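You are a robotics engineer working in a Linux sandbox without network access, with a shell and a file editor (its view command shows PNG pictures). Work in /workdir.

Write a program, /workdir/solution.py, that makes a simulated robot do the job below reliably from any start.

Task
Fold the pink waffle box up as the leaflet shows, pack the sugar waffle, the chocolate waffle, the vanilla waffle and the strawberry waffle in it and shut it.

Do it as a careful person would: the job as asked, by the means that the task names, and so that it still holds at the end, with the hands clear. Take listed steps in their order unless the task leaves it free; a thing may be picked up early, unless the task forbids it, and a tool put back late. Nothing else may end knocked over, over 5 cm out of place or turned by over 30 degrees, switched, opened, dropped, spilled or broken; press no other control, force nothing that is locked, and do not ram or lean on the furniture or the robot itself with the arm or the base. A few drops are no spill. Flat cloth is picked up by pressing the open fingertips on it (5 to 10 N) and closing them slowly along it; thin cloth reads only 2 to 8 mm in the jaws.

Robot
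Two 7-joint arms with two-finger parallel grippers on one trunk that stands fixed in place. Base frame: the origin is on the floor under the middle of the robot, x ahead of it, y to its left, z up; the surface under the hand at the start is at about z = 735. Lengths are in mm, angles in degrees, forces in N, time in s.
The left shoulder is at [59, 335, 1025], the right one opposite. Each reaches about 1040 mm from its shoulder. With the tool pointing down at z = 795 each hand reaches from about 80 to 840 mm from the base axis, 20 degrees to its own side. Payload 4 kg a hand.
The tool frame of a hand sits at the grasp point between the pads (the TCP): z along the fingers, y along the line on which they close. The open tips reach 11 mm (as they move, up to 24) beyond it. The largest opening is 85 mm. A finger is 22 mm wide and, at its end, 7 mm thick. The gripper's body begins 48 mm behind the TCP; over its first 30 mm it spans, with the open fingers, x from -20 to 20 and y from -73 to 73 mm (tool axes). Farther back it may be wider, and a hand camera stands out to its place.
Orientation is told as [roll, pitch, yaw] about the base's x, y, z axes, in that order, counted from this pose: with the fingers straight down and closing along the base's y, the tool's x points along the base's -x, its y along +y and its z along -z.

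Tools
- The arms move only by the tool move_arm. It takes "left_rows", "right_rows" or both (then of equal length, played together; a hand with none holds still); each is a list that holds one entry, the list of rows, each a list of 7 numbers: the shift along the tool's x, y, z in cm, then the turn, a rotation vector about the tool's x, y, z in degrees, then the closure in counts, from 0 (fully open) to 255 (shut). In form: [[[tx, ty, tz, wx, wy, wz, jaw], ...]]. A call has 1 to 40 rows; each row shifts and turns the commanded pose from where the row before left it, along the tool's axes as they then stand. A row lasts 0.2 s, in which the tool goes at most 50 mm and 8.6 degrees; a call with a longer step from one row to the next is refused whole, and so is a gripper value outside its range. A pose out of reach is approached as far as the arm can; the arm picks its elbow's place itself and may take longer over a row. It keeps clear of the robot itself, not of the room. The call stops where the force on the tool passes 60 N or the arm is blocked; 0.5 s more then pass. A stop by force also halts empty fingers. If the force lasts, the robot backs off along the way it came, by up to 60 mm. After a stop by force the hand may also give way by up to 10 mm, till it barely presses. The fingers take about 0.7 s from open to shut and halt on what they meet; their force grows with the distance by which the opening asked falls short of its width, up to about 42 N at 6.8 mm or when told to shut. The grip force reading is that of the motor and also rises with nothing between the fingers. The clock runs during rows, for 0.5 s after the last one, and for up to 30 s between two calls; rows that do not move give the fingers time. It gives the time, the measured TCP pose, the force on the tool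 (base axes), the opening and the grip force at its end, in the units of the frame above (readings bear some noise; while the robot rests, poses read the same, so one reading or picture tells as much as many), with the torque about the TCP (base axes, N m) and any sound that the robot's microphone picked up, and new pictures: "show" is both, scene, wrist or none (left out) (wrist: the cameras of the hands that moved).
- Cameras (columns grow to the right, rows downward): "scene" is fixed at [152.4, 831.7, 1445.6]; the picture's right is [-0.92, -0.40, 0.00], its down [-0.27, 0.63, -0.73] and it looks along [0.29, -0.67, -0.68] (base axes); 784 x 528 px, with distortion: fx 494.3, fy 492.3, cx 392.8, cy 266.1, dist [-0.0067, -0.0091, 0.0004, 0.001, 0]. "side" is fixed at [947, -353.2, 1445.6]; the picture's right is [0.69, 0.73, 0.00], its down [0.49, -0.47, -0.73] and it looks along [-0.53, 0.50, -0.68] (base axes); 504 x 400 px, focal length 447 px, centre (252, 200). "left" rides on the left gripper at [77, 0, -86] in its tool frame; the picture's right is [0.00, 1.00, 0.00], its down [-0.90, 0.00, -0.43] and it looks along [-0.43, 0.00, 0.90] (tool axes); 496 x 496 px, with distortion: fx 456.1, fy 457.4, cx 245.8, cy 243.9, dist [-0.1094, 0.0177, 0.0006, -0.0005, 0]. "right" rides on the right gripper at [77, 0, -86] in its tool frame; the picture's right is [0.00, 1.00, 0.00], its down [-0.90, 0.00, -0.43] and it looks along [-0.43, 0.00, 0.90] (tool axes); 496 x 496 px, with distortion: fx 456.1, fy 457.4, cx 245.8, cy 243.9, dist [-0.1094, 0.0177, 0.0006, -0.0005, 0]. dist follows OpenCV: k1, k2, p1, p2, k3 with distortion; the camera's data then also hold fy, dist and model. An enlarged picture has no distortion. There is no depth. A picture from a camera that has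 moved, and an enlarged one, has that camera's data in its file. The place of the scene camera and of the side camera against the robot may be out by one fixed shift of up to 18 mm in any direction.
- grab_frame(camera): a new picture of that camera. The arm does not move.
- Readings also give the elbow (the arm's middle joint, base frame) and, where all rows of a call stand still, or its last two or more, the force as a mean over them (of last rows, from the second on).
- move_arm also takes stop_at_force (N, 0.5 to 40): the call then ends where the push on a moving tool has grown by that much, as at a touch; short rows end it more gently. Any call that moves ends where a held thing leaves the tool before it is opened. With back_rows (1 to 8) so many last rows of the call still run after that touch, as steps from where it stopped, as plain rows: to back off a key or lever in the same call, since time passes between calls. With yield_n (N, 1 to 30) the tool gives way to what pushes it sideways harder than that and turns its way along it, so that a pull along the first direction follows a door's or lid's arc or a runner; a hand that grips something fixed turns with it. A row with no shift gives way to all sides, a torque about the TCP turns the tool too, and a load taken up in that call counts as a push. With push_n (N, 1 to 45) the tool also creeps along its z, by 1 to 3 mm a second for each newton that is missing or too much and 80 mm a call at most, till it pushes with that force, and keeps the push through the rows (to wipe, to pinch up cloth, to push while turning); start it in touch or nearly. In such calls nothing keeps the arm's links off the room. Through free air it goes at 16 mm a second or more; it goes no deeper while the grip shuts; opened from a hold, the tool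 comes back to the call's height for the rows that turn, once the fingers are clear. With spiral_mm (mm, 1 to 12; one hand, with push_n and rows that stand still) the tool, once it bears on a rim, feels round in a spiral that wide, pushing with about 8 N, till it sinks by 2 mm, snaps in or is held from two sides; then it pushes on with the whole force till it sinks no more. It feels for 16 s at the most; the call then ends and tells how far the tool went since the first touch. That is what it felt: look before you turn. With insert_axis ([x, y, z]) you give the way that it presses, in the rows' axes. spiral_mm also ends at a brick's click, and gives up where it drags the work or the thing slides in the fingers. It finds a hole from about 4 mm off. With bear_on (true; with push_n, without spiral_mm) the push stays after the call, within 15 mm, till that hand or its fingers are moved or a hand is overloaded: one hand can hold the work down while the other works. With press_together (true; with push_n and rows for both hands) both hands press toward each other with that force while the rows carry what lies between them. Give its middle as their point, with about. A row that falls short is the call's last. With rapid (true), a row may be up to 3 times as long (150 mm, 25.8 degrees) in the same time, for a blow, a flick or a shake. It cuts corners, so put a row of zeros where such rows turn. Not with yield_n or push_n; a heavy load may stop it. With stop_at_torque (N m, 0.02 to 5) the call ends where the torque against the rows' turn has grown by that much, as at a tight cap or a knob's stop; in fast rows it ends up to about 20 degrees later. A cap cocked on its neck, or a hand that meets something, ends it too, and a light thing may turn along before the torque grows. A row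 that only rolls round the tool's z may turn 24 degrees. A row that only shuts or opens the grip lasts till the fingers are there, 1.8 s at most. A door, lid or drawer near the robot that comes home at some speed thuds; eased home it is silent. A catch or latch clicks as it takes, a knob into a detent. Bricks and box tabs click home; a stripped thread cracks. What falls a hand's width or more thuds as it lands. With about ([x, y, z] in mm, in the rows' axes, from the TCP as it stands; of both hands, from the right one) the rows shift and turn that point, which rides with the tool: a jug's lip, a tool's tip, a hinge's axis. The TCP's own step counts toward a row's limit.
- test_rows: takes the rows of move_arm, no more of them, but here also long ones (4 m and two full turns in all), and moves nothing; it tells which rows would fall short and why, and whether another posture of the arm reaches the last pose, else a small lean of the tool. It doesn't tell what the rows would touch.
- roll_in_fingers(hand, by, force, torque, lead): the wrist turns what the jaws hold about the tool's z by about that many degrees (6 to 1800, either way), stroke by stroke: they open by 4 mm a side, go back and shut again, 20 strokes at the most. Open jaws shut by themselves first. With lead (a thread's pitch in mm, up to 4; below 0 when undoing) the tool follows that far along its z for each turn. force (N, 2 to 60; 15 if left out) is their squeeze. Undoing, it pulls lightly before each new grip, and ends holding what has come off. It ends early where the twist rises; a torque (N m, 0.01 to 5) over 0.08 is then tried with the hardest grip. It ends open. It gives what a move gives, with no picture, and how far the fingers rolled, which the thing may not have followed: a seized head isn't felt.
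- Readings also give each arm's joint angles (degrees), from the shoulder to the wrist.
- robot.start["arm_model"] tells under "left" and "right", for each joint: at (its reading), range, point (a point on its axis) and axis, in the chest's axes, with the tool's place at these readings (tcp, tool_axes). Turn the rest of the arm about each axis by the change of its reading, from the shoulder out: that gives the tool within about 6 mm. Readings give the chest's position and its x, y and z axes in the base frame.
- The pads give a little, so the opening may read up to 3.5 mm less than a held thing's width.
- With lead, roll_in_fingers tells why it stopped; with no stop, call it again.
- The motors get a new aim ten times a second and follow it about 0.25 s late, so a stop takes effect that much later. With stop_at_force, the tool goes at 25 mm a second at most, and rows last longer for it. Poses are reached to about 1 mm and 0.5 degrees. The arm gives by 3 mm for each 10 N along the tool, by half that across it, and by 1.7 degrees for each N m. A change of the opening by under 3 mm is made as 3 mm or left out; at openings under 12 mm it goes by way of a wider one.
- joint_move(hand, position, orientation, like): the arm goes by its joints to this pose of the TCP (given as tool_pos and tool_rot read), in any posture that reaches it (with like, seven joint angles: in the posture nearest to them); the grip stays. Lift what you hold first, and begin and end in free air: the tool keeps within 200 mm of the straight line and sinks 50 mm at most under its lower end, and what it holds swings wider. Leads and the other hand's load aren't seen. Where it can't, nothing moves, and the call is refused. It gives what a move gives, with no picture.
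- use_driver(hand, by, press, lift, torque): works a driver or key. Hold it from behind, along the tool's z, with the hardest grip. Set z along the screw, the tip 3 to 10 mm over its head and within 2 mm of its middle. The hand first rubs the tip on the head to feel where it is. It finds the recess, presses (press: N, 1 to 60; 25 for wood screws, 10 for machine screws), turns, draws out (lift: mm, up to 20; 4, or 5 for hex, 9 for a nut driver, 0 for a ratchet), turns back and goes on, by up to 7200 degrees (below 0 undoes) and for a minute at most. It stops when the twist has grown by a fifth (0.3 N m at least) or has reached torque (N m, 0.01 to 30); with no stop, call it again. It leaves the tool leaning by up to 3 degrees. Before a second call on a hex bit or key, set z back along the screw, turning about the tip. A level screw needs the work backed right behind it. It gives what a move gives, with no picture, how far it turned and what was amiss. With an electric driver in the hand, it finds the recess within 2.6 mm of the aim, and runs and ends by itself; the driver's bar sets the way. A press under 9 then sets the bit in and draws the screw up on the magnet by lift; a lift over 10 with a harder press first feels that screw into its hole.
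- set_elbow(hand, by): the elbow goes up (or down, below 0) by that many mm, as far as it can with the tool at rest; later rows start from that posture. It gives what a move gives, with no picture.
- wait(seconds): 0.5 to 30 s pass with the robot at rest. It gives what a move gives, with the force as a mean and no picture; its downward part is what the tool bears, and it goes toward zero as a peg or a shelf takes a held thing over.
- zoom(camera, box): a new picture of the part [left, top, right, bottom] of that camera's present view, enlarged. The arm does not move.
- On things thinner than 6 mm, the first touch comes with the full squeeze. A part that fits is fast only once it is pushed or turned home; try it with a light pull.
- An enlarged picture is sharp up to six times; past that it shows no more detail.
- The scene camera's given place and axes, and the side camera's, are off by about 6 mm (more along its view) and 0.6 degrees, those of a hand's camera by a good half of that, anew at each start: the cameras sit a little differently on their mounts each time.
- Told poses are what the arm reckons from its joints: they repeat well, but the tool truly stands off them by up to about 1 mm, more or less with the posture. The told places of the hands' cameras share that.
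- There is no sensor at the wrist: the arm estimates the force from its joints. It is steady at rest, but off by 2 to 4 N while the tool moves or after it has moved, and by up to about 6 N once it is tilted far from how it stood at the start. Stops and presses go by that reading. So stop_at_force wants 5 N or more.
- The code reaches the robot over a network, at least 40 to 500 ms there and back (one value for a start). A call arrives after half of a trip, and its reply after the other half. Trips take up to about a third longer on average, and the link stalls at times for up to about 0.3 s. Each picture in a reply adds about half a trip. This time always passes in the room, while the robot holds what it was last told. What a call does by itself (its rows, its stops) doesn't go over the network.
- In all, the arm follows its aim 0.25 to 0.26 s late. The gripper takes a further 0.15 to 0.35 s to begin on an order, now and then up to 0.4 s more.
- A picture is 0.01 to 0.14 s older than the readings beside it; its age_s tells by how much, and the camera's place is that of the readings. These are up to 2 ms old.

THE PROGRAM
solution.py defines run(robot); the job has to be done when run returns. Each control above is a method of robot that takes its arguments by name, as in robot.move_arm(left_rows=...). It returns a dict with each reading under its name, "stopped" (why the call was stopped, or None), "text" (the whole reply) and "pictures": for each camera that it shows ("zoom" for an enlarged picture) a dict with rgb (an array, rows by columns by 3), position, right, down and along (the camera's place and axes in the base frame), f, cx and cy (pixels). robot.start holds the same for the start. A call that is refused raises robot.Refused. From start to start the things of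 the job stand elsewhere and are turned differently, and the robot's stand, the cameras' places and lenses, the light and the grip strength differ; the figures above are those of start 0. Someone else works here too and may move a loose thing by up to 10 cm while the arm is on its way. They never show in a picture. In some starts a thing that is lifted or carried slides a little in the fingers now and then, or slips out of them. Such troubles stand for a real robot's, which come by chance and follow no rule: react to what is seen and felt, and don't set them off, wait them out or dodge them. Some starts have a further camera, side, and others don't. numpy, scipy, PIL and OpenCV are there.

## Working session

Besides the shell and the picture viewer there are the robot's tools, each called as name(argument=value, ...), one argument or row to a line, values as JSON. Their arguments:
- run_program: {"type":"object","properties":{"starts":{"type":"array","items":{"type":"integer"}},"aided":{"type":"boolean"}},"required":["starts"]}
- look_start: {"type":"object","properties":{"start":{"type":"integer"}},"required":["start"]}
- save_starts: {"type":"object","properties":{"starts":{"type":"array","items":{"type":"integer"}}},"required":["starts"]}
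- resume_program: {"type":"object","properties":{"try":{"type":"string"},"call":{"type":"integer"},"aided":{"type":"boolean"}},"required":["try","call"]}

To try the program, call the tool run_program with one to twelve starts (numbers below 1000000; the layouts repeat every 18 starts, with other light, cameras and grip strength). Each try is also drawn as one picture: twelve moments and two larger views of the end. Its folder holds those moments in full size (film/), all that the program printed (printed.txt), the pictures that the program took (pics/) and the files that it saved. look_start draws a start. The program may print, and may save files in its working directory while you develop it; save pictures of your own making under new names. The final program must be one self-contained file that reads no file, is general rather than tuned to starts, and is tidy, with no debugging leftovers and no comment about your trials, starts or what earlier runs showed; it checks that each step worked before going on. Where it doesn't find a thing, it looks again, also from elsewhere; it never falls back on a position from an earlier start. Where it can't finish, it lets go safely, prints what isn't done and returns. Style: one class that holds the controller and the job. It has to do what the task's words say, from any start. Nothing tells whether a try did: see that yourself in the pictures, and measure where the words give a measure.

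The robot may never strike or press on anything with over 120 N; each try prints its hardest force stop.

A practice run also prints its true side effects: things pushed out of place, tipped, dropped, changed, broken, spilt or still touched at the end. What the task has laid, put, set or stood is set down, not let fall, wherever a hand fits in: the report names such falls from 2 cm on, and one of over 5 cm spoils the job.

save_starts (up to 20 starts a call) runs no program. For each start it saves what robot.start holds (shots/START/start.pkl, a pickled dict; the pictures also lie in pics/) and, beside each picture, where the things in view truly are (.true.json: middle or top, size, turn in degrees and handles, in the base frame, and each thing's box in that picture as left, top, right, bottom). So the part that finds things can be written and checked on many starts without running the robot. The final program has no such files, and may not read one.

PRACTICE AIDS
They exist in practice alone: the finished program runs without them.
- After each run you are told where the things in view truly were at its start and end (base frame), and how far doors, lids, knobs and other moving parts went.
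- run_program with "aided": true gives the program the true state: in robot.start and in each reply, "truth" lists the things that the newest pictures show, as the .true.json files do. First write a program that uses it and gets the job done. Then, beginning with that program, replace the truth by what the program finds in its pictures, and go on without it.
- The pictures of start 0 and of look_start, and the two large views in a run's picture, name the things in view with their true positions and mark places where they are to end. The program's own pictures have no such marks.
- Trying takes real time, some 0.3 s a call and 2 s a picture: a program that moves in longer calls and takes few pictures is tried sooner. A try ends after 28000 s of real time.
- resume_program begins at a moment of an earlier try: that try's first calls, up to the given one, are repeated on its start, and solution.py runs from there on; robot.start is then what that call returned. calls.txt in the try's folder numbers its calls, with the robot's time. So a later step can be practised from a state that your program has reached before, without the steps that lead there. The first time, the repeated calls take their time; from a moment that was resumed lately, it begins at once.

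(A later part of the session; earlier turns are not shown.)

run_program(
  starts=[4010,4043,4072,4029,4040,4026,4048,4028],
  aided=true,
)

```text
start 4010: the program ran to its end; ended at 323 s after 176 calls; force stops 0; side effects: none; picture: runs/085_start4010/film.png
truly, at the start (base frame, mm): pink waffle box middle [423.0, 200.0, 736.0], turned -26.0 degrees; sugar waffle middle [478.0, -133.0, 749.0], turned 70.0 degrees; pink waffle box inside top [424.0, 202.0, 737.0], turned -26.0 degrees; chocolate waffle middle [408.0, -105.0, 749.0], turned 65.0 degrees; vanilla waffle middle [435.0, -239.0, 749.0], turned 67.0 degrees; strawberry waffle middle [365.0, -210.0, 749.0], turned 71.0 degrees; waffle tray middle [422.0, -172.0, 741.0], turned -22.0 degrees; pink waffle box right side middle [541.0, 144.0, 736.0], turned to 0.0 degrees (shut 90.0, open 0.0); pink waffle box right back ear middle [588.0, 243.0, 736.0], turned to 0.0 degrees (shut 90.0, open 0.0); pink waffle box right front ear middle [493.0, 43.0, 736.0], turned to -0.0 degrees (shut 90.0, open 0.0); pink waffle box back wall middle [471.0, 300.0, 736.0], turned to -0.0 degrees (shut 90.0, open 0.0); pink waffle box front wall middle [376.0, 101.0, 736.0], turned to -0.0 degrees (shut 90.0, open 0.0); waffle box leaflet middle [783.0, 145.0, 868.0], turned -79.0 degrees; pink waffle box wall top middle [364.0, 77.0, 736.0], turned to -0.0 degrees (shut 90.0, open 0.0); pink waffle box inner wall middle [353.0, 53.0, 736.0], turned to -0.0 degrees (shut 90.0, open 0.0); pink waffle box right lid wing middle [627.0, 345.0, 736.0], turned to 0.0 degrees (shut 90.0, open 0.0)
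truly, at the end (base frame, mm): pink waffle box middle [473.0, 222.0, 736.0], turned 3.0 degrees; sugar waffle middle [478.0, -133.0, 749.0], turned 70.0 degrees; pink waffle box inside top [473.0, 224.0, 738.0], turned 3.0 degrees; chocolate waffle middle [408.0, -105.0, 749.0], turned 65.0 degrees; vanilla waffle middle [435.0, -239.0, 749.0], turned 67.0 degrees; strawberry waffle middle [365.0, -210.0, 749.0], turned 71.0 degrees; pink waffle box wall top middle [477.0, 139.0, 785.0], turned to 85.1 degrees (shut 90.0, open 0.0); pink waffle box front wall middle [477.0, 136.0, 761.0], turned to 89.4 degrees (shut 90.0, open 0.0); pink waffle box inner wall middle [476.0, 142.0, 761.0], turned to 94.0 degrees (shut 90.0, open 0.0); pink waffle box lid middle [463.0, 437.0, 736.0], turned to 0.0 degrees (shut 90.0, open 0.0); pink waffle box right side middle [579.0, 227.0, 761.0], turned to 89.0 degrees (shut 90.0, open 0.0); pink waffle box lid flap middle [458.0, 539.0, 736.0], turned to -0.0 degrees (shut 90.0, open 0.0); pink waffle box left side middle [366.0, 217.0, 761.0], turned to 89.0 degrees (shut 90.0, open 0.0); pink waffle box back wall middle [468.0, 332.0, 736.0], turned to -0.0 degrees (shut 90.0, open 0.0); pink waffle box left lid wing middle [342.0, 435.0, 736.0], turned to 0.1 degrees (shut 90.0, open 0.0); pink waffle box left back ear middle [389.0, 303.0, 761.0], turned to 86.3 degrees (shut 90.0, open 0.0)
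truly, parts that move: pink waffle box right side turns from 90 (shut) to 0 (open) degrees: 0 at the start, 0 to 138.9 on the way, 89 at the end; pink waffle box right back ear turns from 90 (shut) to 0 (open) degrees: 0 at the start, -6.4 to 147.3 on the way, 85.5 at the end; pink waffle box right front ear turns from 90 (shut) to 0 (open) degrees: -0 at the start, -6.4 to 146 on the way, 89.6 at the end; pink waffle box back wall turns from 90 (shut) to 0 (open) degrees: -0 at the start, -0 to 1.7 on the way, -0 at the end; pink waffle box front wall turns from 90 (shut) to 0 (open) degrees: -0 at the start, -0 to 89.8 on the way, 89.4 at the end; pink waffle box wall top turns from 90 (shut) to 0 (open) degrees: -0 at the start, -0 to 97.3 on the way, 85.1 at the end; pink waffle box inner wall turns from 90 (shut) to 0 (open) degrees: -0 at the start, -0 to 108.3 on the way, 94 at the end; pink waffle box right lid wing turns from 90 (shut) to 0 (open) degrees: 0 at the start, 0 to 0 on the way, 0 at the end

start 4043: the program ran to its end; ended at 327 s after 176 calls; force stops 0; side effects: none; picture: runs/085_start4043/film.png
truly, at the start (base frame, mm): pink waffle box middle [405.0, 115.0, 736.0], turned 18.0 degrees; sugar waffle middle [406.0, -247.0, 749.0], turned 75.0 degrees; pink waffle box inside top [404.0, 116.0, 737.0], turned 18.0 degrees; chocolate waffle middle [334.0, -225.0, 749.0], turned 70.0 degrees; vanilla waffle middle [373.0, -356.0, 749.0], turned 72.0 degrees; strawberry waffle middle [300.0, -334.0, 749.0], turned 76.0 degrees; pink waffle box front wall middle [440.0, 10.0, 736.0], turned to -0.0 degrees (shut 90.0, open 0.0); pink waffle box wall top middle [448.0, -15.0, 736.0], turned to -0.0 degrees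 (shut 90.0, open 0.0); pink waffle box inner wall middle [456.0, -41.0, 736.0], turned to -0.0 degrees (shut 90.0, open 0.0); pink waffle box right front ear middle [564.0, 50.0, 736.0], turned to -0.0 degrees (shut 90.0, open 0.0); pink waffle box right side middle [529.0, 156.0, 736.0], turned to 0.0 degrees (shut 90.0, open 0.0); pink waffle box left front ear middle [316.0, -32.0, 736.0], turned to -0.0 degrees (shut 90.0, open 0.0); pink waffle box left side middle [281.0, 74.0, 736.0], turned to 0.0 degrees (shut 90.0, open 0.0); pink waffle box back wall middle [370.0, 219.0, 736.0], turned to -0.0 degrees (shut 90.0, open 0.0); waffle box leaflet middle [731.0, -22.0, 868.0], turned -93.0 degrees; pink waffle box right back ear middle [494.0, 260.0, 736.0], turned to 0.0 degrees (shut 90.0, open 0.0)
truly, at the end (base frame, mm): pink waffle box middle [460.0, 170.0, 736.0], turned -3.0 degrees; sugar waffle middle [406.0, -247.0, 749.0], turned 75.0 degrees; pink waffle box inside top [460.0, 171.0, 738.0], turned -3.0 degrees; chocolate waffle middle [334.0, -225.0, 749.0], turned 70.0 degrees; vanilla waffle middle [373.0, -356.0, 749.0], turned 72.0 degrees; strawberry waffle middle [300.0, -334.0, 749.0], turned 76.0 degrees; pink waffle box wall top middle [456.0, 87.0, 785.0], turned to 84.7 degrees (shut 90.0, open 0.0); pink waffle box front wall middle [456.0, 84.0, 761.0], turned to 89.4 degrees (shut 90.0, open 0.0); pink waffle box inner wall middle [456.0, 90.0, 761.0], turned to 94.4 degrees (shut 90.0, open 0.0); pink waffle box lid middle [471.0, 385.0, 736.0], turned to 0.1 degrees (shut 90.0, open 0.0); pink waffle box lid flap middle [476.0, 486.0, 736.0], turned to 0.0 degrees (shut 90.0, open 0.0); pink waffle box right side middle [567.0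, 165.0, 761.0], turned to 89.0 degrees (shut 90.0, open 0.0); pink waffle box left side middle [354.0, 175.0, 761.0], turned to 89.0 degrees (shut 90.0, open 0.0); pink waffle box left lid wing middle [350.0, 395.0, 736.0], turned to 0.1 degrees (shut 90.0, open 0.0); pink waffle box back wall middle [466.0, 280.0, 736.0], turned to -0.1 degrees (shut 90.0, open 0.0); pink waffle box right lid wing middle [592.0, 382.0, 736.0], turned to 0.1 degrees (shut 90.0, open 0.0)
truly, parts that move: pink waffle box front wall turns from 90 (shut) to 0 (open) degrees: -0 at the start, -0 to 90.7 on the way, 89.4 at the end; pink waffle box wall top turns from 90 (shut) to 0 (open) degrees: -0 at the start, -0 to 97.7 on the way, 84.7 at the end; pink waffle box inner wall turns from 90 (shut) to 0 (open) degrees: -0 at the start, -0 to 107.4 on the way, 94.4 at the end; pink waffle box right front ear turns from 90 (shut) to 0 (open) degrees: -0 at the start, -7.4 to 147.2 on the way, 89.6 at the end; pink waffle box right side turns from 90 (shut) to 0 (open) degrees: 0 at the start, 0 to 139.4 on the way, 89 at the end; pink waffle box left front ear turns from 90 (shut) to 0 (open) degrees: -0 at the start, -9.3 to 146.8 on the way, 89.6 at the end; pink waffle box left side turns from 90 (shut) to 0 (open) degrees: 0 at the start, 0 to 140.3 on the way, 89 at the end; pink waffle box back wall turns from 90 (shut) to 0 (open) degrees: -0 at the start, -0.1 to 1.1 on the way, -0.1 at the end

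start 4072: the program ran to its end; ended at 346 s after 174 calls; force stops 0; side effects: none; picture: runs/085_start4072/film.png
truly, at the start (base frame, mm): pink waffle box middle [415.0, 73.0, 736.0], turned -7.0 degrees; sugar waffle middle [476.0, -308.0, 749.0], turned 18.0 degrees; pink waffle box inside top [416.0, 74.0, 737.0], turned -7.0 degrees; chocolate waffle middle [455.0, -235.0, 749.0], turned 13.0 degrees; vanilla waffle middle [366.0, -340.0, 749.0], turned 15.0 degrees; strawberry waffle middle [346.0, -266.0, 749.0], turned 19.0 degrees; waffle box leaflet middle [733.0, 135.0, 868.0], turned -93.0 degrees; pink waffle box right side middle [545.0, 57.0, 736.0], turned to 0.0 degrees (shut 90.0, open 0.0); pink waffle box right front ear middle [531.0, -54.0, 736.0], turned to -0.0 degrees (shut 90.0, open 0.0); pink waffle box front wall middle [402.0, -36.0, 736.0], turned to -0.0 degrees (shut 90.0, open 0.0); pink waffle box right back ear middle [558.0, 165.0, 736.0], turned to 0.0 degrees (shut 90.0, open 0.0); pink waffle box wall top middle [399.0, -63.0, 736.0], turned to -0.0 degrees (shut 90.0, open 0.0); pink waffle box inner wall middle [395.0, -90.0, 736.0], turned to -0.0 degrees (shut 90.0, open 0.0); pink waffle box back wall middle [429.0, 182.0, 736.0], turned to -0.0 degrees (shut 90.0, open 0.0); waffle tray middle [411.0, -287.0, 741.0], turned -74.0 degrees; pink waffle box right lid wing middle [563.0, 275.0, 736.0], turned to 0.0 degrees (shut 90.0, open 0.0)
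truly, at the end (base frame, mm): pink waffle box middle [457.0, 148.0, 736.0], turned -3.0 degrees; sugar waffle middle [476.0, -308.0, 749.0], turned 18.0 degrees; pink waffle box inside top [457.0, 149.0, 737.0], turned -3.0 degrees; chocolate waffle middle [455.0, -235.0, 749.0], turned 13.0 degrees; vanilla waffle middle [366.0, -340.0, 749.0], turned 15.0 degrees; strawberry waffle middle [346.0, -266.0, 749.0], turned 19.0 degrees; pink waffle box wall top middle [453.0, 65.0, 785.0], turned to 84.3 degrees (shut 90.0, open 0.0); pink waffle box front wall middle [453.0, 62.0, 761.0], turned to 89.4 degrees (shut 90.0, open 0.0); pink waffle box inner wall middle [453.0, 68.0, 762.0], turned to 94.8 degrees (shut 90.0, open 0.0); pink waffle box lid middle [467.0, 363.0, 736.0], turned to -0.0 degrees (shut 90.0, open 0.0); pink waffle box lid flap middle [472.0, 464.0, 736.0], turned to -0.0 degrees (shut 90.0, open 0.0); pink waffle box right side middle [563.0, 143.0, 761.0], turned to 88.9 degrees (shut 90.0, open 0.0); pink waffle box left side middle [350.0, 153.0, 761.0], turned to 88.9 degrees (shut 90.0, open 0.0); pink waffle box back wall middle [462.0, 258.0, 736.0], turned to 0.0 degrees (shut 90.0, open 0.0); pink waffle box left lid wing middle [346.0, 372.0, 736.0], turned to 0.0 degrees (shut 90.0, open 0.0); pink waffle box right lid wing middle [588.0, 361.0, 736.0], turned to 0.0 degrees (shut 90.0, open 0.0)
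truly, parts that move: pink waffle box right side turns from 90 (shut) to 0 (open) degrees: 0 at the start, 0 to 138.9 on the way, 88.9 at the end; pink waffle box right front ear turns from 90 (shut) to 0 (open) degrees: -0 at the start, -6.5 to 146.2 on the way, 89.6 at the end; pink waffle box front wall turns from 90 (shut) to 0 (open) degrees: -0 at the start, -0 to 90.6 on the way, 89.4 at the end; pink waffle box right back ear turns from 90 (shut) to 0 (open) degrees: 0 at the start, -6.5 to 145 on the way, 84.4 at the end; pink waffle box wall top turns from 90 (shut) to 0 (open) degrees: -0 at the start, -0 to 99.6 on the way, 84.3 at the end; pink waffle box inner wall turns from 90 (shut) to 0 (open) degrees: -0 at the start, -0 to 108.3 on the way, 94.8 at the end; pink waffle box back wall turns from 90 (shut) to 0 (open) degrees: -0 at the start, -0 to 1.2 on the way, 0 at the end; pink waffle box right lid wing turns from 90 (shut) to 0 (open) degrees: 0 at the start, 0 to 0 on the way, 0 at the end

start 4029: the program ran to its end; ended at 319 s after 175 calls; force stops 0; side effects: none; picture: runs/085_start4029/film.png
truly, at the start (base frame, mm): pink waffle box middle [418.0, 72.0, 736.0], turned -7.0 degrees; sugar waffle middle [403.0, -232.0, 749.0], turned 115.0 degrees; pink waffle box inside top [419.0, 74.0, 737.0], turned -7.0 degrees; chocolate waffle middle [333.0, -262.0, 749.0], turned 110.0 degrees; vanilla waffle middle [448.0, -337.0, 749.0], turned 112.0 degrees; strawberry waffle middle [378.0, -367.0, 749.0], turned 116.0 degrees; pink waffle box front wall middle [405.0, -37.0, 736.0], turned to -0.0 degrees (shut 90.0, open 0.0); pink waffle box wall top middle [402.0, -64.0, 736.0], turned to -0.0 degrees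 (shut 90.0, open 0.0); pink waffle box inner wall middle [398.0, -90.0, 736.0], turned to -0.0 degrees (shut 90.0, open 0.0); pink waffle box left front ear middle [275.0, -23.0, 736.0], turned to -0.0 degrees (shut 90.0, open 0.0); pink waffle box left side middle [289.0, 89.0, 736.0], turned to 0.0 degrees (shut 90.0, open 0.0); pink waffle box right front ear middle [534.0, -55.0, 736.0], turned to -0.0 degrees (shut 90.0, open 0.0); pink waffle box right side middle [548.0, 56.0, 736.0], turned to 0.0 degrees (shut 90.0, open 0.0); pink waffle box back wall middle [432.0, 182.0, 736.0], turned to -0.0 degrees (shut 90.0, open 0.0); pink waffle box left back ear middle [303.0, 197.0, 736.0], turned to 0.0 degrees (shut 90.0, open 0.0); waffle tray middle [390.0, -299.0, 741.0], turned 23.0 degrees
truly, at the end (base frame, mm): pink waffle box middle [486.0, 213.0, 736.0], turned 0.0 degrees; sugar waffle middle [403.0, -232.0, 749.0], turned 115.0 degrees; pink waffle box inside top [486.0, 214.0, 738.0], turned 0.0 degrees; chocolate waffle middle [333.0, -262.0, 749.0], turned 110.0 degrees; vanilla waffle middle [448.0, -337.0, 749.0], turned 112.0 degrees; strawberry waffle middle [378.0, -367.0, 749.0], turned 116.0 degrees; pink waffle box wall top middle [486.0, 130.0, 785.0], turned to 84.5 degrees (shut 90.0, open 0.0); pink waffle box front wall middle [486.0, 127.0, 761.0], turned to 89.4 degrees (shut 90.0, open 0.0); pink waffle box inner wall middle [486.0, 133.0, 762.0], turned to 94.6 degrees (shut 90.0, open 0.0); pink waffle box left front ear middle [409.0, 130.0, 761.0], turned to 89.6 degrees (shut 90.0, open 0.0); pink waffle box lid middle [486.0, 428.0, 736.0], turned to 0.0 degrees (shut 90.0, open 0.0); pink waffle box lid flap middle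 [486.0, 530.0, 736.0], turned to 0.0 degrees (shut 90.0, open 0.0); pink waffle box right side middle [593.0, 213.0, 761.0], turned to 89.0 degrees (shut 90.0, open 0.0); pink waffle box left side middle [379.0, 213.0, 761.0], turned to 89.0 degrees (shut 90.0, open 0.0); pink waffle box right lid wing middle [607.0, 432.0, 736.0], turned to 0.1 degrees (shut 90.0, open 0.0); pink waffle box back wall middle [486.0, 323.0, 736.0], turned to -0.0 degrees (shut 90.0, open 0.0)
truly, parts that move: pink waffle box front wall turns from 90 (shut) to 0 (open) degrees: -0 at the start, -0 to 90.5 on the way, 89.4 at the end; pink waffle box wall top turns from 90 (shut) to 0 (open) degrees: -0 at the start, -0 to 99.2 on the way, 84.5 at the end; pink waffle box inner wall turns from 90 (shut) to 0 (open) degrees: -0 at the start, -0 to 107.7 on the way, 94.6 at the end; pink waffle box left front ear turns from 90 (shut) to 0 (open) degrees: -0 at the start, -9.8 to 145.7 on the way, 89.6 at the end; pink waffle box left side turns from 90 (shut) to 0 (open) degrees: 0 at the start, 0 to 140.6 on the way, 89 at the end; pink waffle box right front ear turns from 90 (shut) to 0 (open) degrees: -0 at the start, -4.3 to 146 on the way, 89.6 at the end; pink waffle box right side turns from 90 (shut) to 0 (open) degrees: 0 at the start, 0 to 137.8 on the way, 89 at the end; pink waffle box back wall turns from 90 (shut) to 0 (open) degrees: -0 at the start, -0.2 to 1 on the way, -0 at the end

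start 4040: the program ran to its end; ended at 296 s after 175 calls; force stops 0; side effects: none; picture: runs/085_start4040/film.png
truly, at the start (base frame, mm): pink waffle box middle [407.0, 234.0, 736.0], turned -18.0 degrees; sugar waffle middle [494.0, -220.0, 749.0], turned -43.0 degrees; pink waffle box inside top [408.0, 235.0, 737.0], turned -18.0 degrees; chocolate waffle middle [548.0, -166.0, 749.0], turned -48.0 degrees; vanilla waffle middle [413.0, -140.0, 749.0], turned -46.0 degrees; strawberry waffle middle [467.0, -86.0, 749.0], turned -42.0 degrees; pink waffle box right side middle [531.0, 193.0, 736.0], turned to 0.0 degrees (shut 90.0, open 0.0); pink waffle box right front ear middle [496.0, 87.0, 736.0], turned to -0.0 degrees (shut 90.0, open 0.0); pink waffle box front wall middle [373.0, 130.0, 736.0], turned to -0.0 degrees (shut 90.0, open 0.0); pink waffle box right back ear middle [566.0, 297.0, 736.0], turned to 0.0 degrees (shut 90.0, open 0.0); pink waffle box wall top middle [364.0, 104.0, 736.0], turned to -0.0 degrees (shut 90.0, open 0.0); waffle tray middle [480.0, -153.0, 741.0], turned -135.0 degrees; pink waffle box inner wall middle [356.0, 78.0, 736.0], turned to -0.0 degrees (shut 90.0, open 0.0); waffle box leaflet middle [787.0, 79.0, 868.0], turned -96.0 degrees; pink waffle box back wall middle [442.0, 338.0, 736.0], turned to -0.0 degrees (shut 90.0, open 0.0); pink waffle box right lid wing middle [591.0, 404.0, 736.0], turned to 0.0 degrees (shut 90.0, open 0.0)
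truly, at the end (base frame, mm): pink waffle box middle [489.0, 239.0, 736.0], turned -3.0 degrees; sugar waffle middle [494.0, -220.0, 749.0], turned -43.0 degrees; pink waffle box inside top [489.0, 240.0, 738.0], turned -3.0 degrees; chocolate waffle middle [548.0, -166.0, 749.0], turned -48.0 degrees; vanilla waffle middle [413.0, -140.0, 749.0], turned -46.0 degrees; strawberry waffle middle [467.0, -86.0, 749.0], turned -42.0 degrees; pink waffle box wall top middle [484.0, 156.0, 785.0], turned to 84.0 degrees (shut 90.0, open 0.0); pink waffle box front wall middle [484.0, 153.0, 761.0], turned to 89.4 degrees (shut 90.0, open 0.0); pink waffle box inner wall middle [485.0, 159.0, 762.0], turned to 95.1 degrees (shut 90.0, open 0.0); pink waffle box lid middle [502.0, 454.0, 736.0], turned to 0.0 degrees (shut 90.0, open 0.0); pink waffle box lid flap middle [507.0, 555.0, 736.0], turned to -0.0 degrees (shut 90.0, open 0.0); pink waffle box right side middle [596.0, 233.0, 761.0], turned to 88.9 degrees (shut 90.0, open 0.0); pink waffle box left side middle [383.0, 245.0, 761.0], turned to 88.9 degrees (shut 90.0, open 0.0); pink waffle box back wall middle [495.0, 348.0, 736.0], turned to -0.0 degrees (shut 90.0, open 0.0); pink waffle box left lid wing middle [381.0, 464.0, 736.0], turned to 0.1 degrees (shut 90.0, open 0.0); pink waffle box right lid wing middle [623.0, 450.0, 736.0], turned to 0.0 degrees (shut 90.0, open 0.0)
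truly, parts that move: pink waffle box right side turns from 90 (shut) to 0 (open) degrees: 0 at the start, 0 to 139.5 on the way, 88.9 at the end; pink waffle box right front ear turns from 90 (shut) to 0 (open) degrees: -0 at the start, -7.7 to 145.1 on the way, 89.6 at the end; pink waffle box front wall turns from 90 (shut) to 0 (open) degrees: -0 at the start, -0 to 90.6 on the way, 89.4 at the end; pink waffle box right back ear turns from 90 (shut) to 0 (open) degrees: 0 at the start, -7.7 to 147.5 on the way, 85.7 at the end; pink waffle box wall top turns from 90 (shut) to 0 (open) degrees: -0 at the start, -0 to 99.7 on the way, 84 at the end; pink waffle box inner wall turns from 90 (shut) to 0 (open) degrees: -0 at the start, -0 to 107.5 on the way, 95.1 at the end; pink waffle box back wall turns from 90 (shut) to 0 (open) degrees: -0 at the start, -0 to 0.2 on the way, -0 at the end; pink waffle box right lid wing turns from 90 (shut) to 0 (open) degrees: 0 at the start, 0 to 0 on the way, 0 at the end

start 4026: the program ran to its end; ended at 298 s after 176 calls; force stops 0; side effects: none; picture: runs/085_start4026/film.png
truly, at the start (base frame, mm): pink waffle box middle [400.0, 214.0, 736.0], turned -14.0 degrees; sugar waffle middle [506.0, -126.0, 749.0], turned 74.0 degrees; pink waffle box inside top [401.0, 215.0, 737.0], turned -14.0 degrees; chocolate waffle middle [433.0, -102.0, 749.0], turned 69.0 degrees; vanilla waffle middle [471.0, -234.0, 749.0], turned 71.0 degrees; strawberry waffle middle [398.0, -211.0, 749.0], turned 75.0 degrees; waffle tray middle [452.0, -168.0, 741.0], turned -18.0 degrees; pink waffle box front wall middle [374.0, 107.0, 736.0], turned to -0.0 degrees (shut 90.0, open 0.0); pink waffle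 box wall top middle [367.0, 81.0, 736.0], turned to -0.0 degrees (shut 90.0, open 0.0); pink waffle box right front ear middle [500.0, 74.0, 736.0], turned to -0.0 degrees (shut 90.0, open 0.0); pink waffle box right side middle [527.0, 182.0, 736.0], turned to 0.0 degrees (shut 90.0, open 0.0); pink waffle box inner wall middle [361.0, 55.0, 736.0], turned to -0.0 degrees (shut 90.0, open 0.0); pink waffle box back wall middle [427.0, 321.0, 736.0], turned to -0.0 degrees (shut 90.0, open 0.0); pink waffle box right back ear middle [553.0, 289.0, 736.0], turned to 0.0 degrees (shut 90.0, open 0.0); pink waffle box left front ear middle [247.0, 136.0, 736.0], turned to -0.0 degrees (shut 90.0, open 0.0); pink waffle box left side middle [273.0, 245.0, 736.0], turned to 0.0 degrees (shut 90.0, open 0.0)
truly, at the end (base frame, mm): pink waffle box middle [485.0, 230.0, 736.0], turned 0.0 degrees; sugar waffle middle [506.0, -126.0, 749.0], turned 74.0 degrees; pink waffle box inside top [485.0, 231.0, 738.0], turned 0.0 degrees; chocolate waffle middle [433.0, -102.0, 749.0], turned 69.0 degrees; vanilla waffle middle [471.0, -234.0, 749.0], turned 71.0 degrees; strawberry waffle middle [398.0, -211.0, 749.0], turned 75.0 degrees; pink waffle box wall top middle [485.0, 147.0, 785.0], turned to 84.0 degrees (shut 90.0, open 0.0); pink waffle box front wall middle [485.0, 144.0, 761.0], turned to 89.4 degrees (shut 90.0, open 0.0); pink waffle box inner wall middle [485.0, 150.0, 762.0], turned to 95.1 degrees (shut 90.0, open 0.0); pink waffle box lid middle [486.0, 446.0, 736.0], turned to 0.0 degrees (shut 90.0, open 0.0); pink waffle box left side middle [379.0, 230.0, 761.0], turned to 88.9 degrees (shut 90.0, open 0.0); pink waffle box right side middle [592.0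, 230.0, 761.0], turned to 88.9 degrees (shut 90.0, open 0.0); pink waffle box lid flap middle [486.0, 547.0, 736.0], turned to -0.0 degrees (shut 90.0, open 0.0); pink waffle box back wall middle [486.0, 340.0, 736.0], turned to -0.0 degrees (shut 90.0, open 0.0); pink waffle box left lid wing middle [365.0, 449.0, 736.0], turned to 0.1 degrees (shut 90.0, open 0.0); pink waffle box right lid wing middle [607.0, 449.0, 736.0], turned to 0.0 degrees (shut 90.0, open 0.0)
truly, parts that move: pink waffle box front wall turns from 90 (shut) to 0 (open) degrees: -0 at the start, -0 to 90.8 on the way, 89.4 at the end; pink waffle box wall top turns from 90 (shut) to 0 (open) degrees: -0 at the start, -0 to 99 on the way, 84 at the end; pink waffle box right front ear turns from 90 (shut) to 0 (open) degrees: -0 at the start, -6.1 to 145.7 on the way, 89.6 at the end; pink waffle box right side turns from 90 (shut) to 0 (open) degrees: 0 at the start, 0 to 138.8 on the way, 88.9 at the end; pink waffle box inner wall turns from 90 (shut) to 0 (open) degrees: -0 at the start, -0 to 108.2 on the way, 95.1 at the end; pink waffle box back wall turns from 90 (shut) to 0 (open) degrees: -0 at the start, -0.1 to 1.5 on the way, -0 at the end; pink waffle box right back ear turns from 90 (shut) to 0 (open) degrees: 0 at the start, -6.1 to 146.7 on the way, 85 at the end; pink waffle box left front ear turns from 90 (shut) to 0 (open) degrees: -0 at the start, -7.7 to 147.6 on the way, 89.6 at the end

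start 4048: the program ran to its end; ended at 314 s after 177 calls; force stops 0; side effects: none; picture: runs/085_start4048/film.png
truly, at the start (base frame, mm): pink waffle box middle [450.0, 180.0, 736.0], turned -34.0 degrees; sugar waffle middle [415.0, -139.0, 749.0], turned -167.0 degrees; pink waffle box inside top [451.0, 182.0, 737.0], turned -34.0 degrees; chocolate waffle middle [430.0, -213.0, 749.0], turned -172.0 degrees; vanilla waffle middle [527.0, -117.0, 749.0], turned -170.0 degrees; strawberry waffle middle [542.0, -191.0, 749.0], turned -166.0 degrees; pink waffle box front wall middle [389.0, 89.0, 736.0], turned to -0.0 degrees (shut 90.0, open 0.0); pink waffle box wall top middle [373.0, 67.0, 736.0], turned to -0.0 degrees (shut 90.0, open 0.0); waffle tray middle [478.0, -165.0, 741.0], turned 101.0 degrees; pink waffle box inner wall middle [359.0, 45.0, 736.0], turned to -0.0 degrees (shut 90.0, open 0.0); pink waffle box right side middle [559.0, 107.0, 736.0], turned to 0.0 degrees (shut 90.0, open 0.0); pink waffle box right front ear middle [496.0, 15.0, 736.0], turned to -0.0 degrees (shut 90.0, open 0.0); pink waffle box left side middle [342.0, 254.0, 736.0], turned to 0.0 degrees (shut 90.0, open 0.0); pink waffle box back wall middle [512.0, 271.0, 736.0], turned to -0.0 degrees (shut 90.0, open 0.0); pink waffle box left front ear middle [280.0, 161.0, 736.0], turned to -0.0 degrees (shut 90.0, open 0.0); pink waffle box right back ear middle [620.0, 198.0, 736.0], turned to 0.0 degrees (shut 90.0, open 0.0)
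truly, at the end (base frame, mm): pink waffle box middle [480.0, 221.0, 736.0], turned 0.0 degrees; sugar waffle middle [415.0, -139.0, 749.0], turned -167.0 degrees; pink waffle box inside top [480.0, 222.0, 738.0], turned 0.0 degrees; chocolate waffle middle [430.0, -213.0, 749.0], turned -172.0 degrees; vanilla waffle middle [527.0, -117.0, 749.0], turned -170.0 degrees; strawberry waffle middle [542.0, -191.0, 749.0], turned -166.0 degrees; pink waffle box wall top middle [481.0, 138.0, 785.0], turned to 84.1 degrees (shut 90.0, open 0.0); pink waffle box front wall middle [481.0, 135.0, 761.0], turned to 89.4 degrees (shut 90.0, open 0.0); pink waffle box inner wall middle [481.0, 141.0, 762.0], turned to 95.0 degrees (shut 90.0, open 0.0); pink waffle box lid middle [480.0, 436.0, 736.0], turned to 0.0 degrees (shut 90.0, open 0.0); pink waffle box lid flap middle [480.0, 538.0, 736.0], turned to -0.0 degrees (shut 90.0, open 0.0); pink waffle box right side middle [587.0, 221.0, 761.0], turned to 89.0 degrees (shut 90.0, open 0.0); pink waffle box left side middle [374.0, 221.0, 761.0], turned to 88.9 degrees (shut 90.0, open 0.0); pink waffle box back wall middle [480.0, 331.0, 736.0], turned to -0.0 degrees (shut 90.0, open 0.0); pink waffle box left lid wing middle [359.0, 440.0, 736.0], turned to 0.1 degrees (shut 90.0, open 0.0); pink waffle box right lid wing middle [601.0, 440.0, 736.0], turned to 0.0 degrees (shut 90.0, open 0.0)
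truly, parts that move: pink waffle box front wall turns from 90 (shut) to 0 (open) degrees: -0 at the start, -0 to 90.7 on the way, 89.4 at the end; pink waffle box wall top turns from 90 (shut) to 0 (open) degrees: -0 at the start, -0 to 99.5 on the way, 84.1 at the end; pink waffle box inner wall turns from 90 (shut) to 0 (open) degrees: -0 at the start, -0 to 107.9 on the way, 95 at the end; pink waffle box right side turns from 90 (shut) to 0 (open) degrees: 0 at the start, 0 to 139.5 on the way, 89 at the end; pink waffle box right front ear turns from 90 (shut) to 0 (open) degrees: -0 at the start, -7.5 to 146.4 on the way, 89.6 at the end; pink waffle box left side turns from 90 (shut) to 0 (open) degrees: 0 at the start, 0 to 139.6 on the way, 88.9 at the end; pink waffle box back wall turns from 90 (shut) to 0 (open) degrees: -0 at the start, -0 to 1 on the way, -0 at the end; pink waffle box left front ear turns from 90 (shut) to 0 (open) degrees: -0 at the start, -7.9 to 148.8 on the way, 89.6 at the end

start 4028: the program ran to its end; ended at 306 s after 174 calls; force stops 0; side effects: none; picture: runs/085_start4028/film.png
truly, at the start (base frame, mm): pink waffle box middle [424.0, 200.0, 736.0], turned -26.0 degrees; sugar waffle middle [478.0, -133.0, 749.0], turned 70.0 degrees; pink waffle box inside top [424.0, 202.0, 737.0], turned -26.0 degrees; chocolate waffle middle [408.0, -105.0, 749.0], turned 65.0 degrees; vanilla waffle middle [435.0, -239.0, 749.0], turned 67.0 degrees; strawberry waffle middle [365.0, -210.0, 749.0], turned 71.0 degrees; waffle tray middle [422.0, -172.0, 741.0], turned -22.0 degrees; pink waffle box right side middle [541.0, 144.0, 736.0], turned to 0.0 degrees (shut 90.0, open 0.0); pink waffle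 box back wall middle [471.0, 299.0, 736.0], turned to -0.0 degrees (shut 90.0, open 0.0); pink waffle box right back ear middle [588.0, 242.0, 736.0], turned to 0.0 degrees (shut 90.0, open 0.0); pink waffle box front wall middle [376.0, 101.0, 736.0], turned to -0.0 degrees (shut 90.0, open 0.0); pink waffle box right front ear middle [493.0, 43.0, 736.0], turned to -0.0 degrees (shut 90.0, open 0.0); pink waffle box lid middle [517.0, 395.0, 736.0], turned to 0.0 degrees (shut 90.0, open 0.0); pink waffle box right lid wing middle [628.0, 345.0, 736.0], turned to 0.0 degrees (shut 90.0, open 0.0); pink waffle box wall top middle [364.0, 77.0, 736.0], turned to -0.0 degrees (shut 90.0, open 0.0); waffle box leaflet middle [783.0, 144.0, 868.0], turned -79.0 degrees
truly, at the end (base frame, mm): pink waffle box middle [474.0, 221.0, 736.0], turned 3.0 degrees; sugar waffle middle [478.0, -133.0, 749.0], turned 70.0 degrees; pink waffle box inside top [474.0, 222.0, 738.0], turned 3.0 degrees; chocolate waffle middle [408.0, -105.0, 749.0], turned 65.0 degrees; vanilla waffle middle [435.0, -239.0, 749.0], turned 67.0 degrees; strawberry waffle middle [365.0, -210.0, 749.0], turned 71.0 degrees; pink waffle box wall top middle [478.0, 138.0, 785.0], turned to 85.0 degrees (shut 90.0, open 0.0); pink waffle box front wall middle [479.0, 135.0, 761.0], turned to 89.4 degrees (shut 90.0, open 0.0); pink waffle box inner wall middle [478.0, 141.0, 761.0], turned to 94.1 degrees (shut 90.0, open 0.0); pink waffle box lid middle [463.0, 436.0, 736.0], turned to 0.1 degrees (shut 90.0, open 0.0); pink waffle box right side middle [581.0, 227.0, 761.0], turned to 89.0 degrees (shut 90.0, open 0.0); pink waffle box left side middle [367.0, 215.0, 761.0], turned to 89.0 degrees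 (shut 90.0, open 0.0); pink waffle box lid flap middle [457.0, 537.0, 736.0], turned to -0.0 degrees (shut 90.0, open 0.0); pink waffle box back wall middle [468.0, 331.0, 736.0], turned to -0.1 degrees (shut 90.0, open 0.0); pink waffle box left lid wing middle [341.0, 433.0, 736.0], turned to 0.1 degrees (shut 90.0, open 0.0); pink waffle box right lid wing middle [583.0, 446.0, 736.0], turned to 0.0 degrees (shut 90.0, open 0.0)
truly, parts that move: pink waffle box right side turns from 90 (shut) to 0 (open) degrees: 0 at the start, 0 to 138.8 on the way, 89 at the end; pink waffle box back wall turns from 90 (shut) to 0 (open) degrees: -0 at the start, -0.1 to 1.3 on the way, -0.1 at the end; pink waffle box right back ear turns from 90 (shut) to 0 (open) degrees: 0 at the start, -6.1 to 147.9 on the way, 85.9 at the end; pink waffle box front wall turns from 90 (shut) to 0 (open) degrees: -0 at the start, -0 to 90.5 on the way, 89.4 at the end; pink waffle box right front ear turns from 90 (shut) to 0 (open) degrees: -0 at the start, -6.2 to 145.6 on the way, 89.6 at the end; pink waffle box lid turns from 90 (shut) to 0 (open) degrees: 0 at the start, 0 to 0.1 on the way, 0.1 at the end; pink waffle box right lid wing turns from 90 (shut) to 0 (open) degrees: 0 at the start, 0 to 0 on the way, 0 at the end; pink waffle box wall top turns from 90 (shut) to 0 (open) degrees: -0 at the start, -0 to 99.3 on the way, 85 at the end
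```

```bash
cd /workdir; for r in runs/085_*; do echo $r; awk '/STEP front wall/{f=1} f' $r/log.txt | tail -16 | grep -E " w[5-9]\.| w1[0-9]\.|touch|HEARD|STOP|==|PRINT|>" | sed 's/ q \[.*\] gap/ gap/; s/att \[[^]]*\]//; s/  */ /g' | cut -c1-150; done
```

```text
runs/085_start4010
#163 297s r tip [ 0.5 -83.3 14. ] lag [-0.6 0.4 3.4] F [-0.3 -0.2 -8.4] w8.1 g17.1 gap174 
#164 299s r tip [ 0.7 -83.1 10.2] lag [-0.8 0.7 0.3] F [-1.5 -2.5 0.5] w8.7 g0.8 gap174 
#168 310s l tip [ 85.4 -82.2 52.6] lag [ -0.4 -0.4 -25.1] F [-0.1 -0.5 4.1] w0.0 g22.8 gap142 touch
 HEARD click, click
== #176 front wall ok=True box [471.8 223. 2.5] err [-1.2 0.8 -0.2] len 4205 wood [0 0 0 0] fwa=89/89.4 rim=90/85.1 iwa=90/94.0 cpu1.2
runs/085_start4026
#163 274s r tip [ -0.6 -82.2 13.1] lag [ 0.3 -0.5 4.3] F [ -0.7 1.4 -10.2] w8.2 g19.2 gap174 
#164 276s r tip [ -0.5 -82.1 10.1] lag [ 0.3 -0.3 0.4] F [ 0.5 0.5 -1.8] w9.0 g2.3 gap174 
#168 286s l tip [ 85.5 -82.7 52.3] lag [ -0.4 0. -24.8] F [-1.4 -2.3 4.1] w0.0 g23.8 gap144 touch
 HEARD click, click
== #176 front wall ok=True box [484. 230.5 -0.3] err [-1.4 0.5 -0.1] len 4520 wood [0 0 0 0] fwa=90/89.4 rim=90/84.0 iwa=90/95.1 cpu1.1
runs/085_start4028
#161 281s r tip [ -0.4 -82.6 12.7] lag [ 0.3 -0.1 4.7] F [ 3.1 5.4 -9. ] w8.0 g32.1 gap174 
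#162 284s r tip [ -0.7 -82.6 10. ] lag [0.6 0.3 0.5] F [ 0.8 -0.2 -0.1] w9.2 g0.1 gap173 
#166 294s l tip [ 85.1 -82.7 52.2] lag [ -0.2 0.1 -24.7] F [-0.7 -0.3 2.4] w0.0 g31.5 gap145 touch
 HEARD click, click
== #174 front wall ok=True box [473.3 221.2 3. ] err [-0.7 0.4 -0.2] len 3825 wood [0 0 0 0] fwa=91/89.4 rim=93/85.0 iwa=93/94.1 cpu1.1
runs/085_start4029
#162 295s r tip [ -1.4 -82. 12.1] lag [ 1.2 -0.6 5.3] F [ 3.6 4.6 -7.5] w8.0 g19.6 gap173 
#163 297s r tip [ -1.3 -81.9 10.3] lag [ 1.2 -0.4 0.2] F [ 0.8 0.9 -0.4] w8.0 g1.3 gap174 
#167 307s l tip [ 84.5 -83.1 52.4] lag [ 0.4 0.5 -24.9] F [1. 0.2 1.7] w0.0 g30.4 gap144 touch
 HEARD click, click
== #175 front wall ok=True box [486.8 212.3 -0. ] err [ 0.8 -0.5 -0. ] len 4110 wood [0 0 0 2] fwa=89/89.4 rim=94/84.5 iwa=92/94.6 cpu1.2
runs/085_start4040
#162 272s r tip [ 1.6 -82.4 11.6] lag [-1.7 -0.2 5.9] F [ 3.1 2. -7.3] w7.9 g18.1 gap173 
#163 274s r tip [ -0.3 -81.7 10. ] lag [ 0.2 -0.6 0.5] F [-2.2 -1.9 -1.6] w8.8 g2.9 gap171 
#167 284s l tip [ 85.2 -82.4 52.1] lag [ -0.2 -0.2 -24.6] F [-1.7 0.4 3.3] w0.0 g34.1 gap144 touch
 HEARD click, click
== #175 front wall ok=True box [488.7 239.1 -3.3] err [-0.3 0.3 -0. ] len 4405 wood [0 0 0 0] fwa=89/89.4 rim=69/84.0 iwa=92/95.1 cpu1.2
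runs/085_start4043
#161 297s r tip [ -3.1 -68.4 6.9] lag [2.8 0.9 2.7] F [-1.3 2.2 0.5] w38.7 g0.8 gap160 STOP stopped in row 10 (right hand): the held thing left the to
#163 303s r tip [ 0.8 -82.6 12.9] lag [-1. -0.1 4.5] F [ 1.5 6.8 -9. ] w7.9 g12.1 gap174 
#164 305s r tip [ 1. -84. 9.8] lag [-1.1 1.6 0.7] F [ 1.6 1.7 -1.6] w9.9 g1.2 gap174 
#168 315s l tip [ 84.8 -82.9 52.5] lag [ 0.1 0.3 -25. ] F [1.6 0.9 3.6] w0.0 g17.5 gap143 touch
 HEARD click, click
== #176 front wall ok=True box [459.1 170.4 -3.1] err [-0.9 0.2 -0.4] len 4135 wood [0 0 0 0] fwa=91/89.4 rim=90/84.7 iwa=90/94.4 cpu1.2
runs/085_start4048
#162 284s r tip [ 0.3 -67.1 10.9] lag [-0.2 -0.5 -1.3] F [2.9 0.6 1.2] w38.7 g3.6 gap158 STOP stopped in row 10 (right hand): the held thing left the 
#164 289s r tip [ 0.1 -82.2 13.1] lag [-0.1 -0.5 4.3] F [ 4.1 5.9 -9.6] w8.0 g33.1 gap173 
#165 291s r tip [ 0.4 -82.3 10.7] lag [-0.4 -0.1 -0.1] F [ 1.2 0.1 -1.2] w8.3 g1.2 gap173 
#169 301s l tip [ 84.9 -83.7 52.6] lag [ 0.1 1. -25.1] F [-1.3 2.1 2.5] w0.0 g29.5 gap143 touch
 HEARD click, click
== #177 front wall ok=True box [480.5 221.3 0.3] err [0.1 0.3 0.2] len 4400 wood [0 0 0 0] fwa=91/89.4 rim=91/84.1 iwa=90/95.0 cpu1.1
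runs/085_start4072
#161 319s r tip [ -0.9 -82.5 13.2] lag [ 0.7 -0.1 4.2] F [ 2.3 2.9 -6.6] w8.0 g10.8 gap173 
#162 322s r tip [ -0.8 -82.1 10.1] lag [ 0.7 -0.3 0.4] F [-2.2 0.8 -0.1] w9.0 g1.1 gap174 
#166 333s l tip [ 86.2 -82.8 51.8] lag [ -1.3 0.1 -24.3] F [-1.3 -0.2 3.4] w0.0 g20.9 gap144 touch
 HEARD click, click
== #174 front wall ok=True box [456.1 148.1 -2.7] err [-0.9 0.3 0.1] len 3960 wood [0 0 0 0] fwa=90/89.4 rim=89/84.3 iwa=90/94.8 cpu1.2
```

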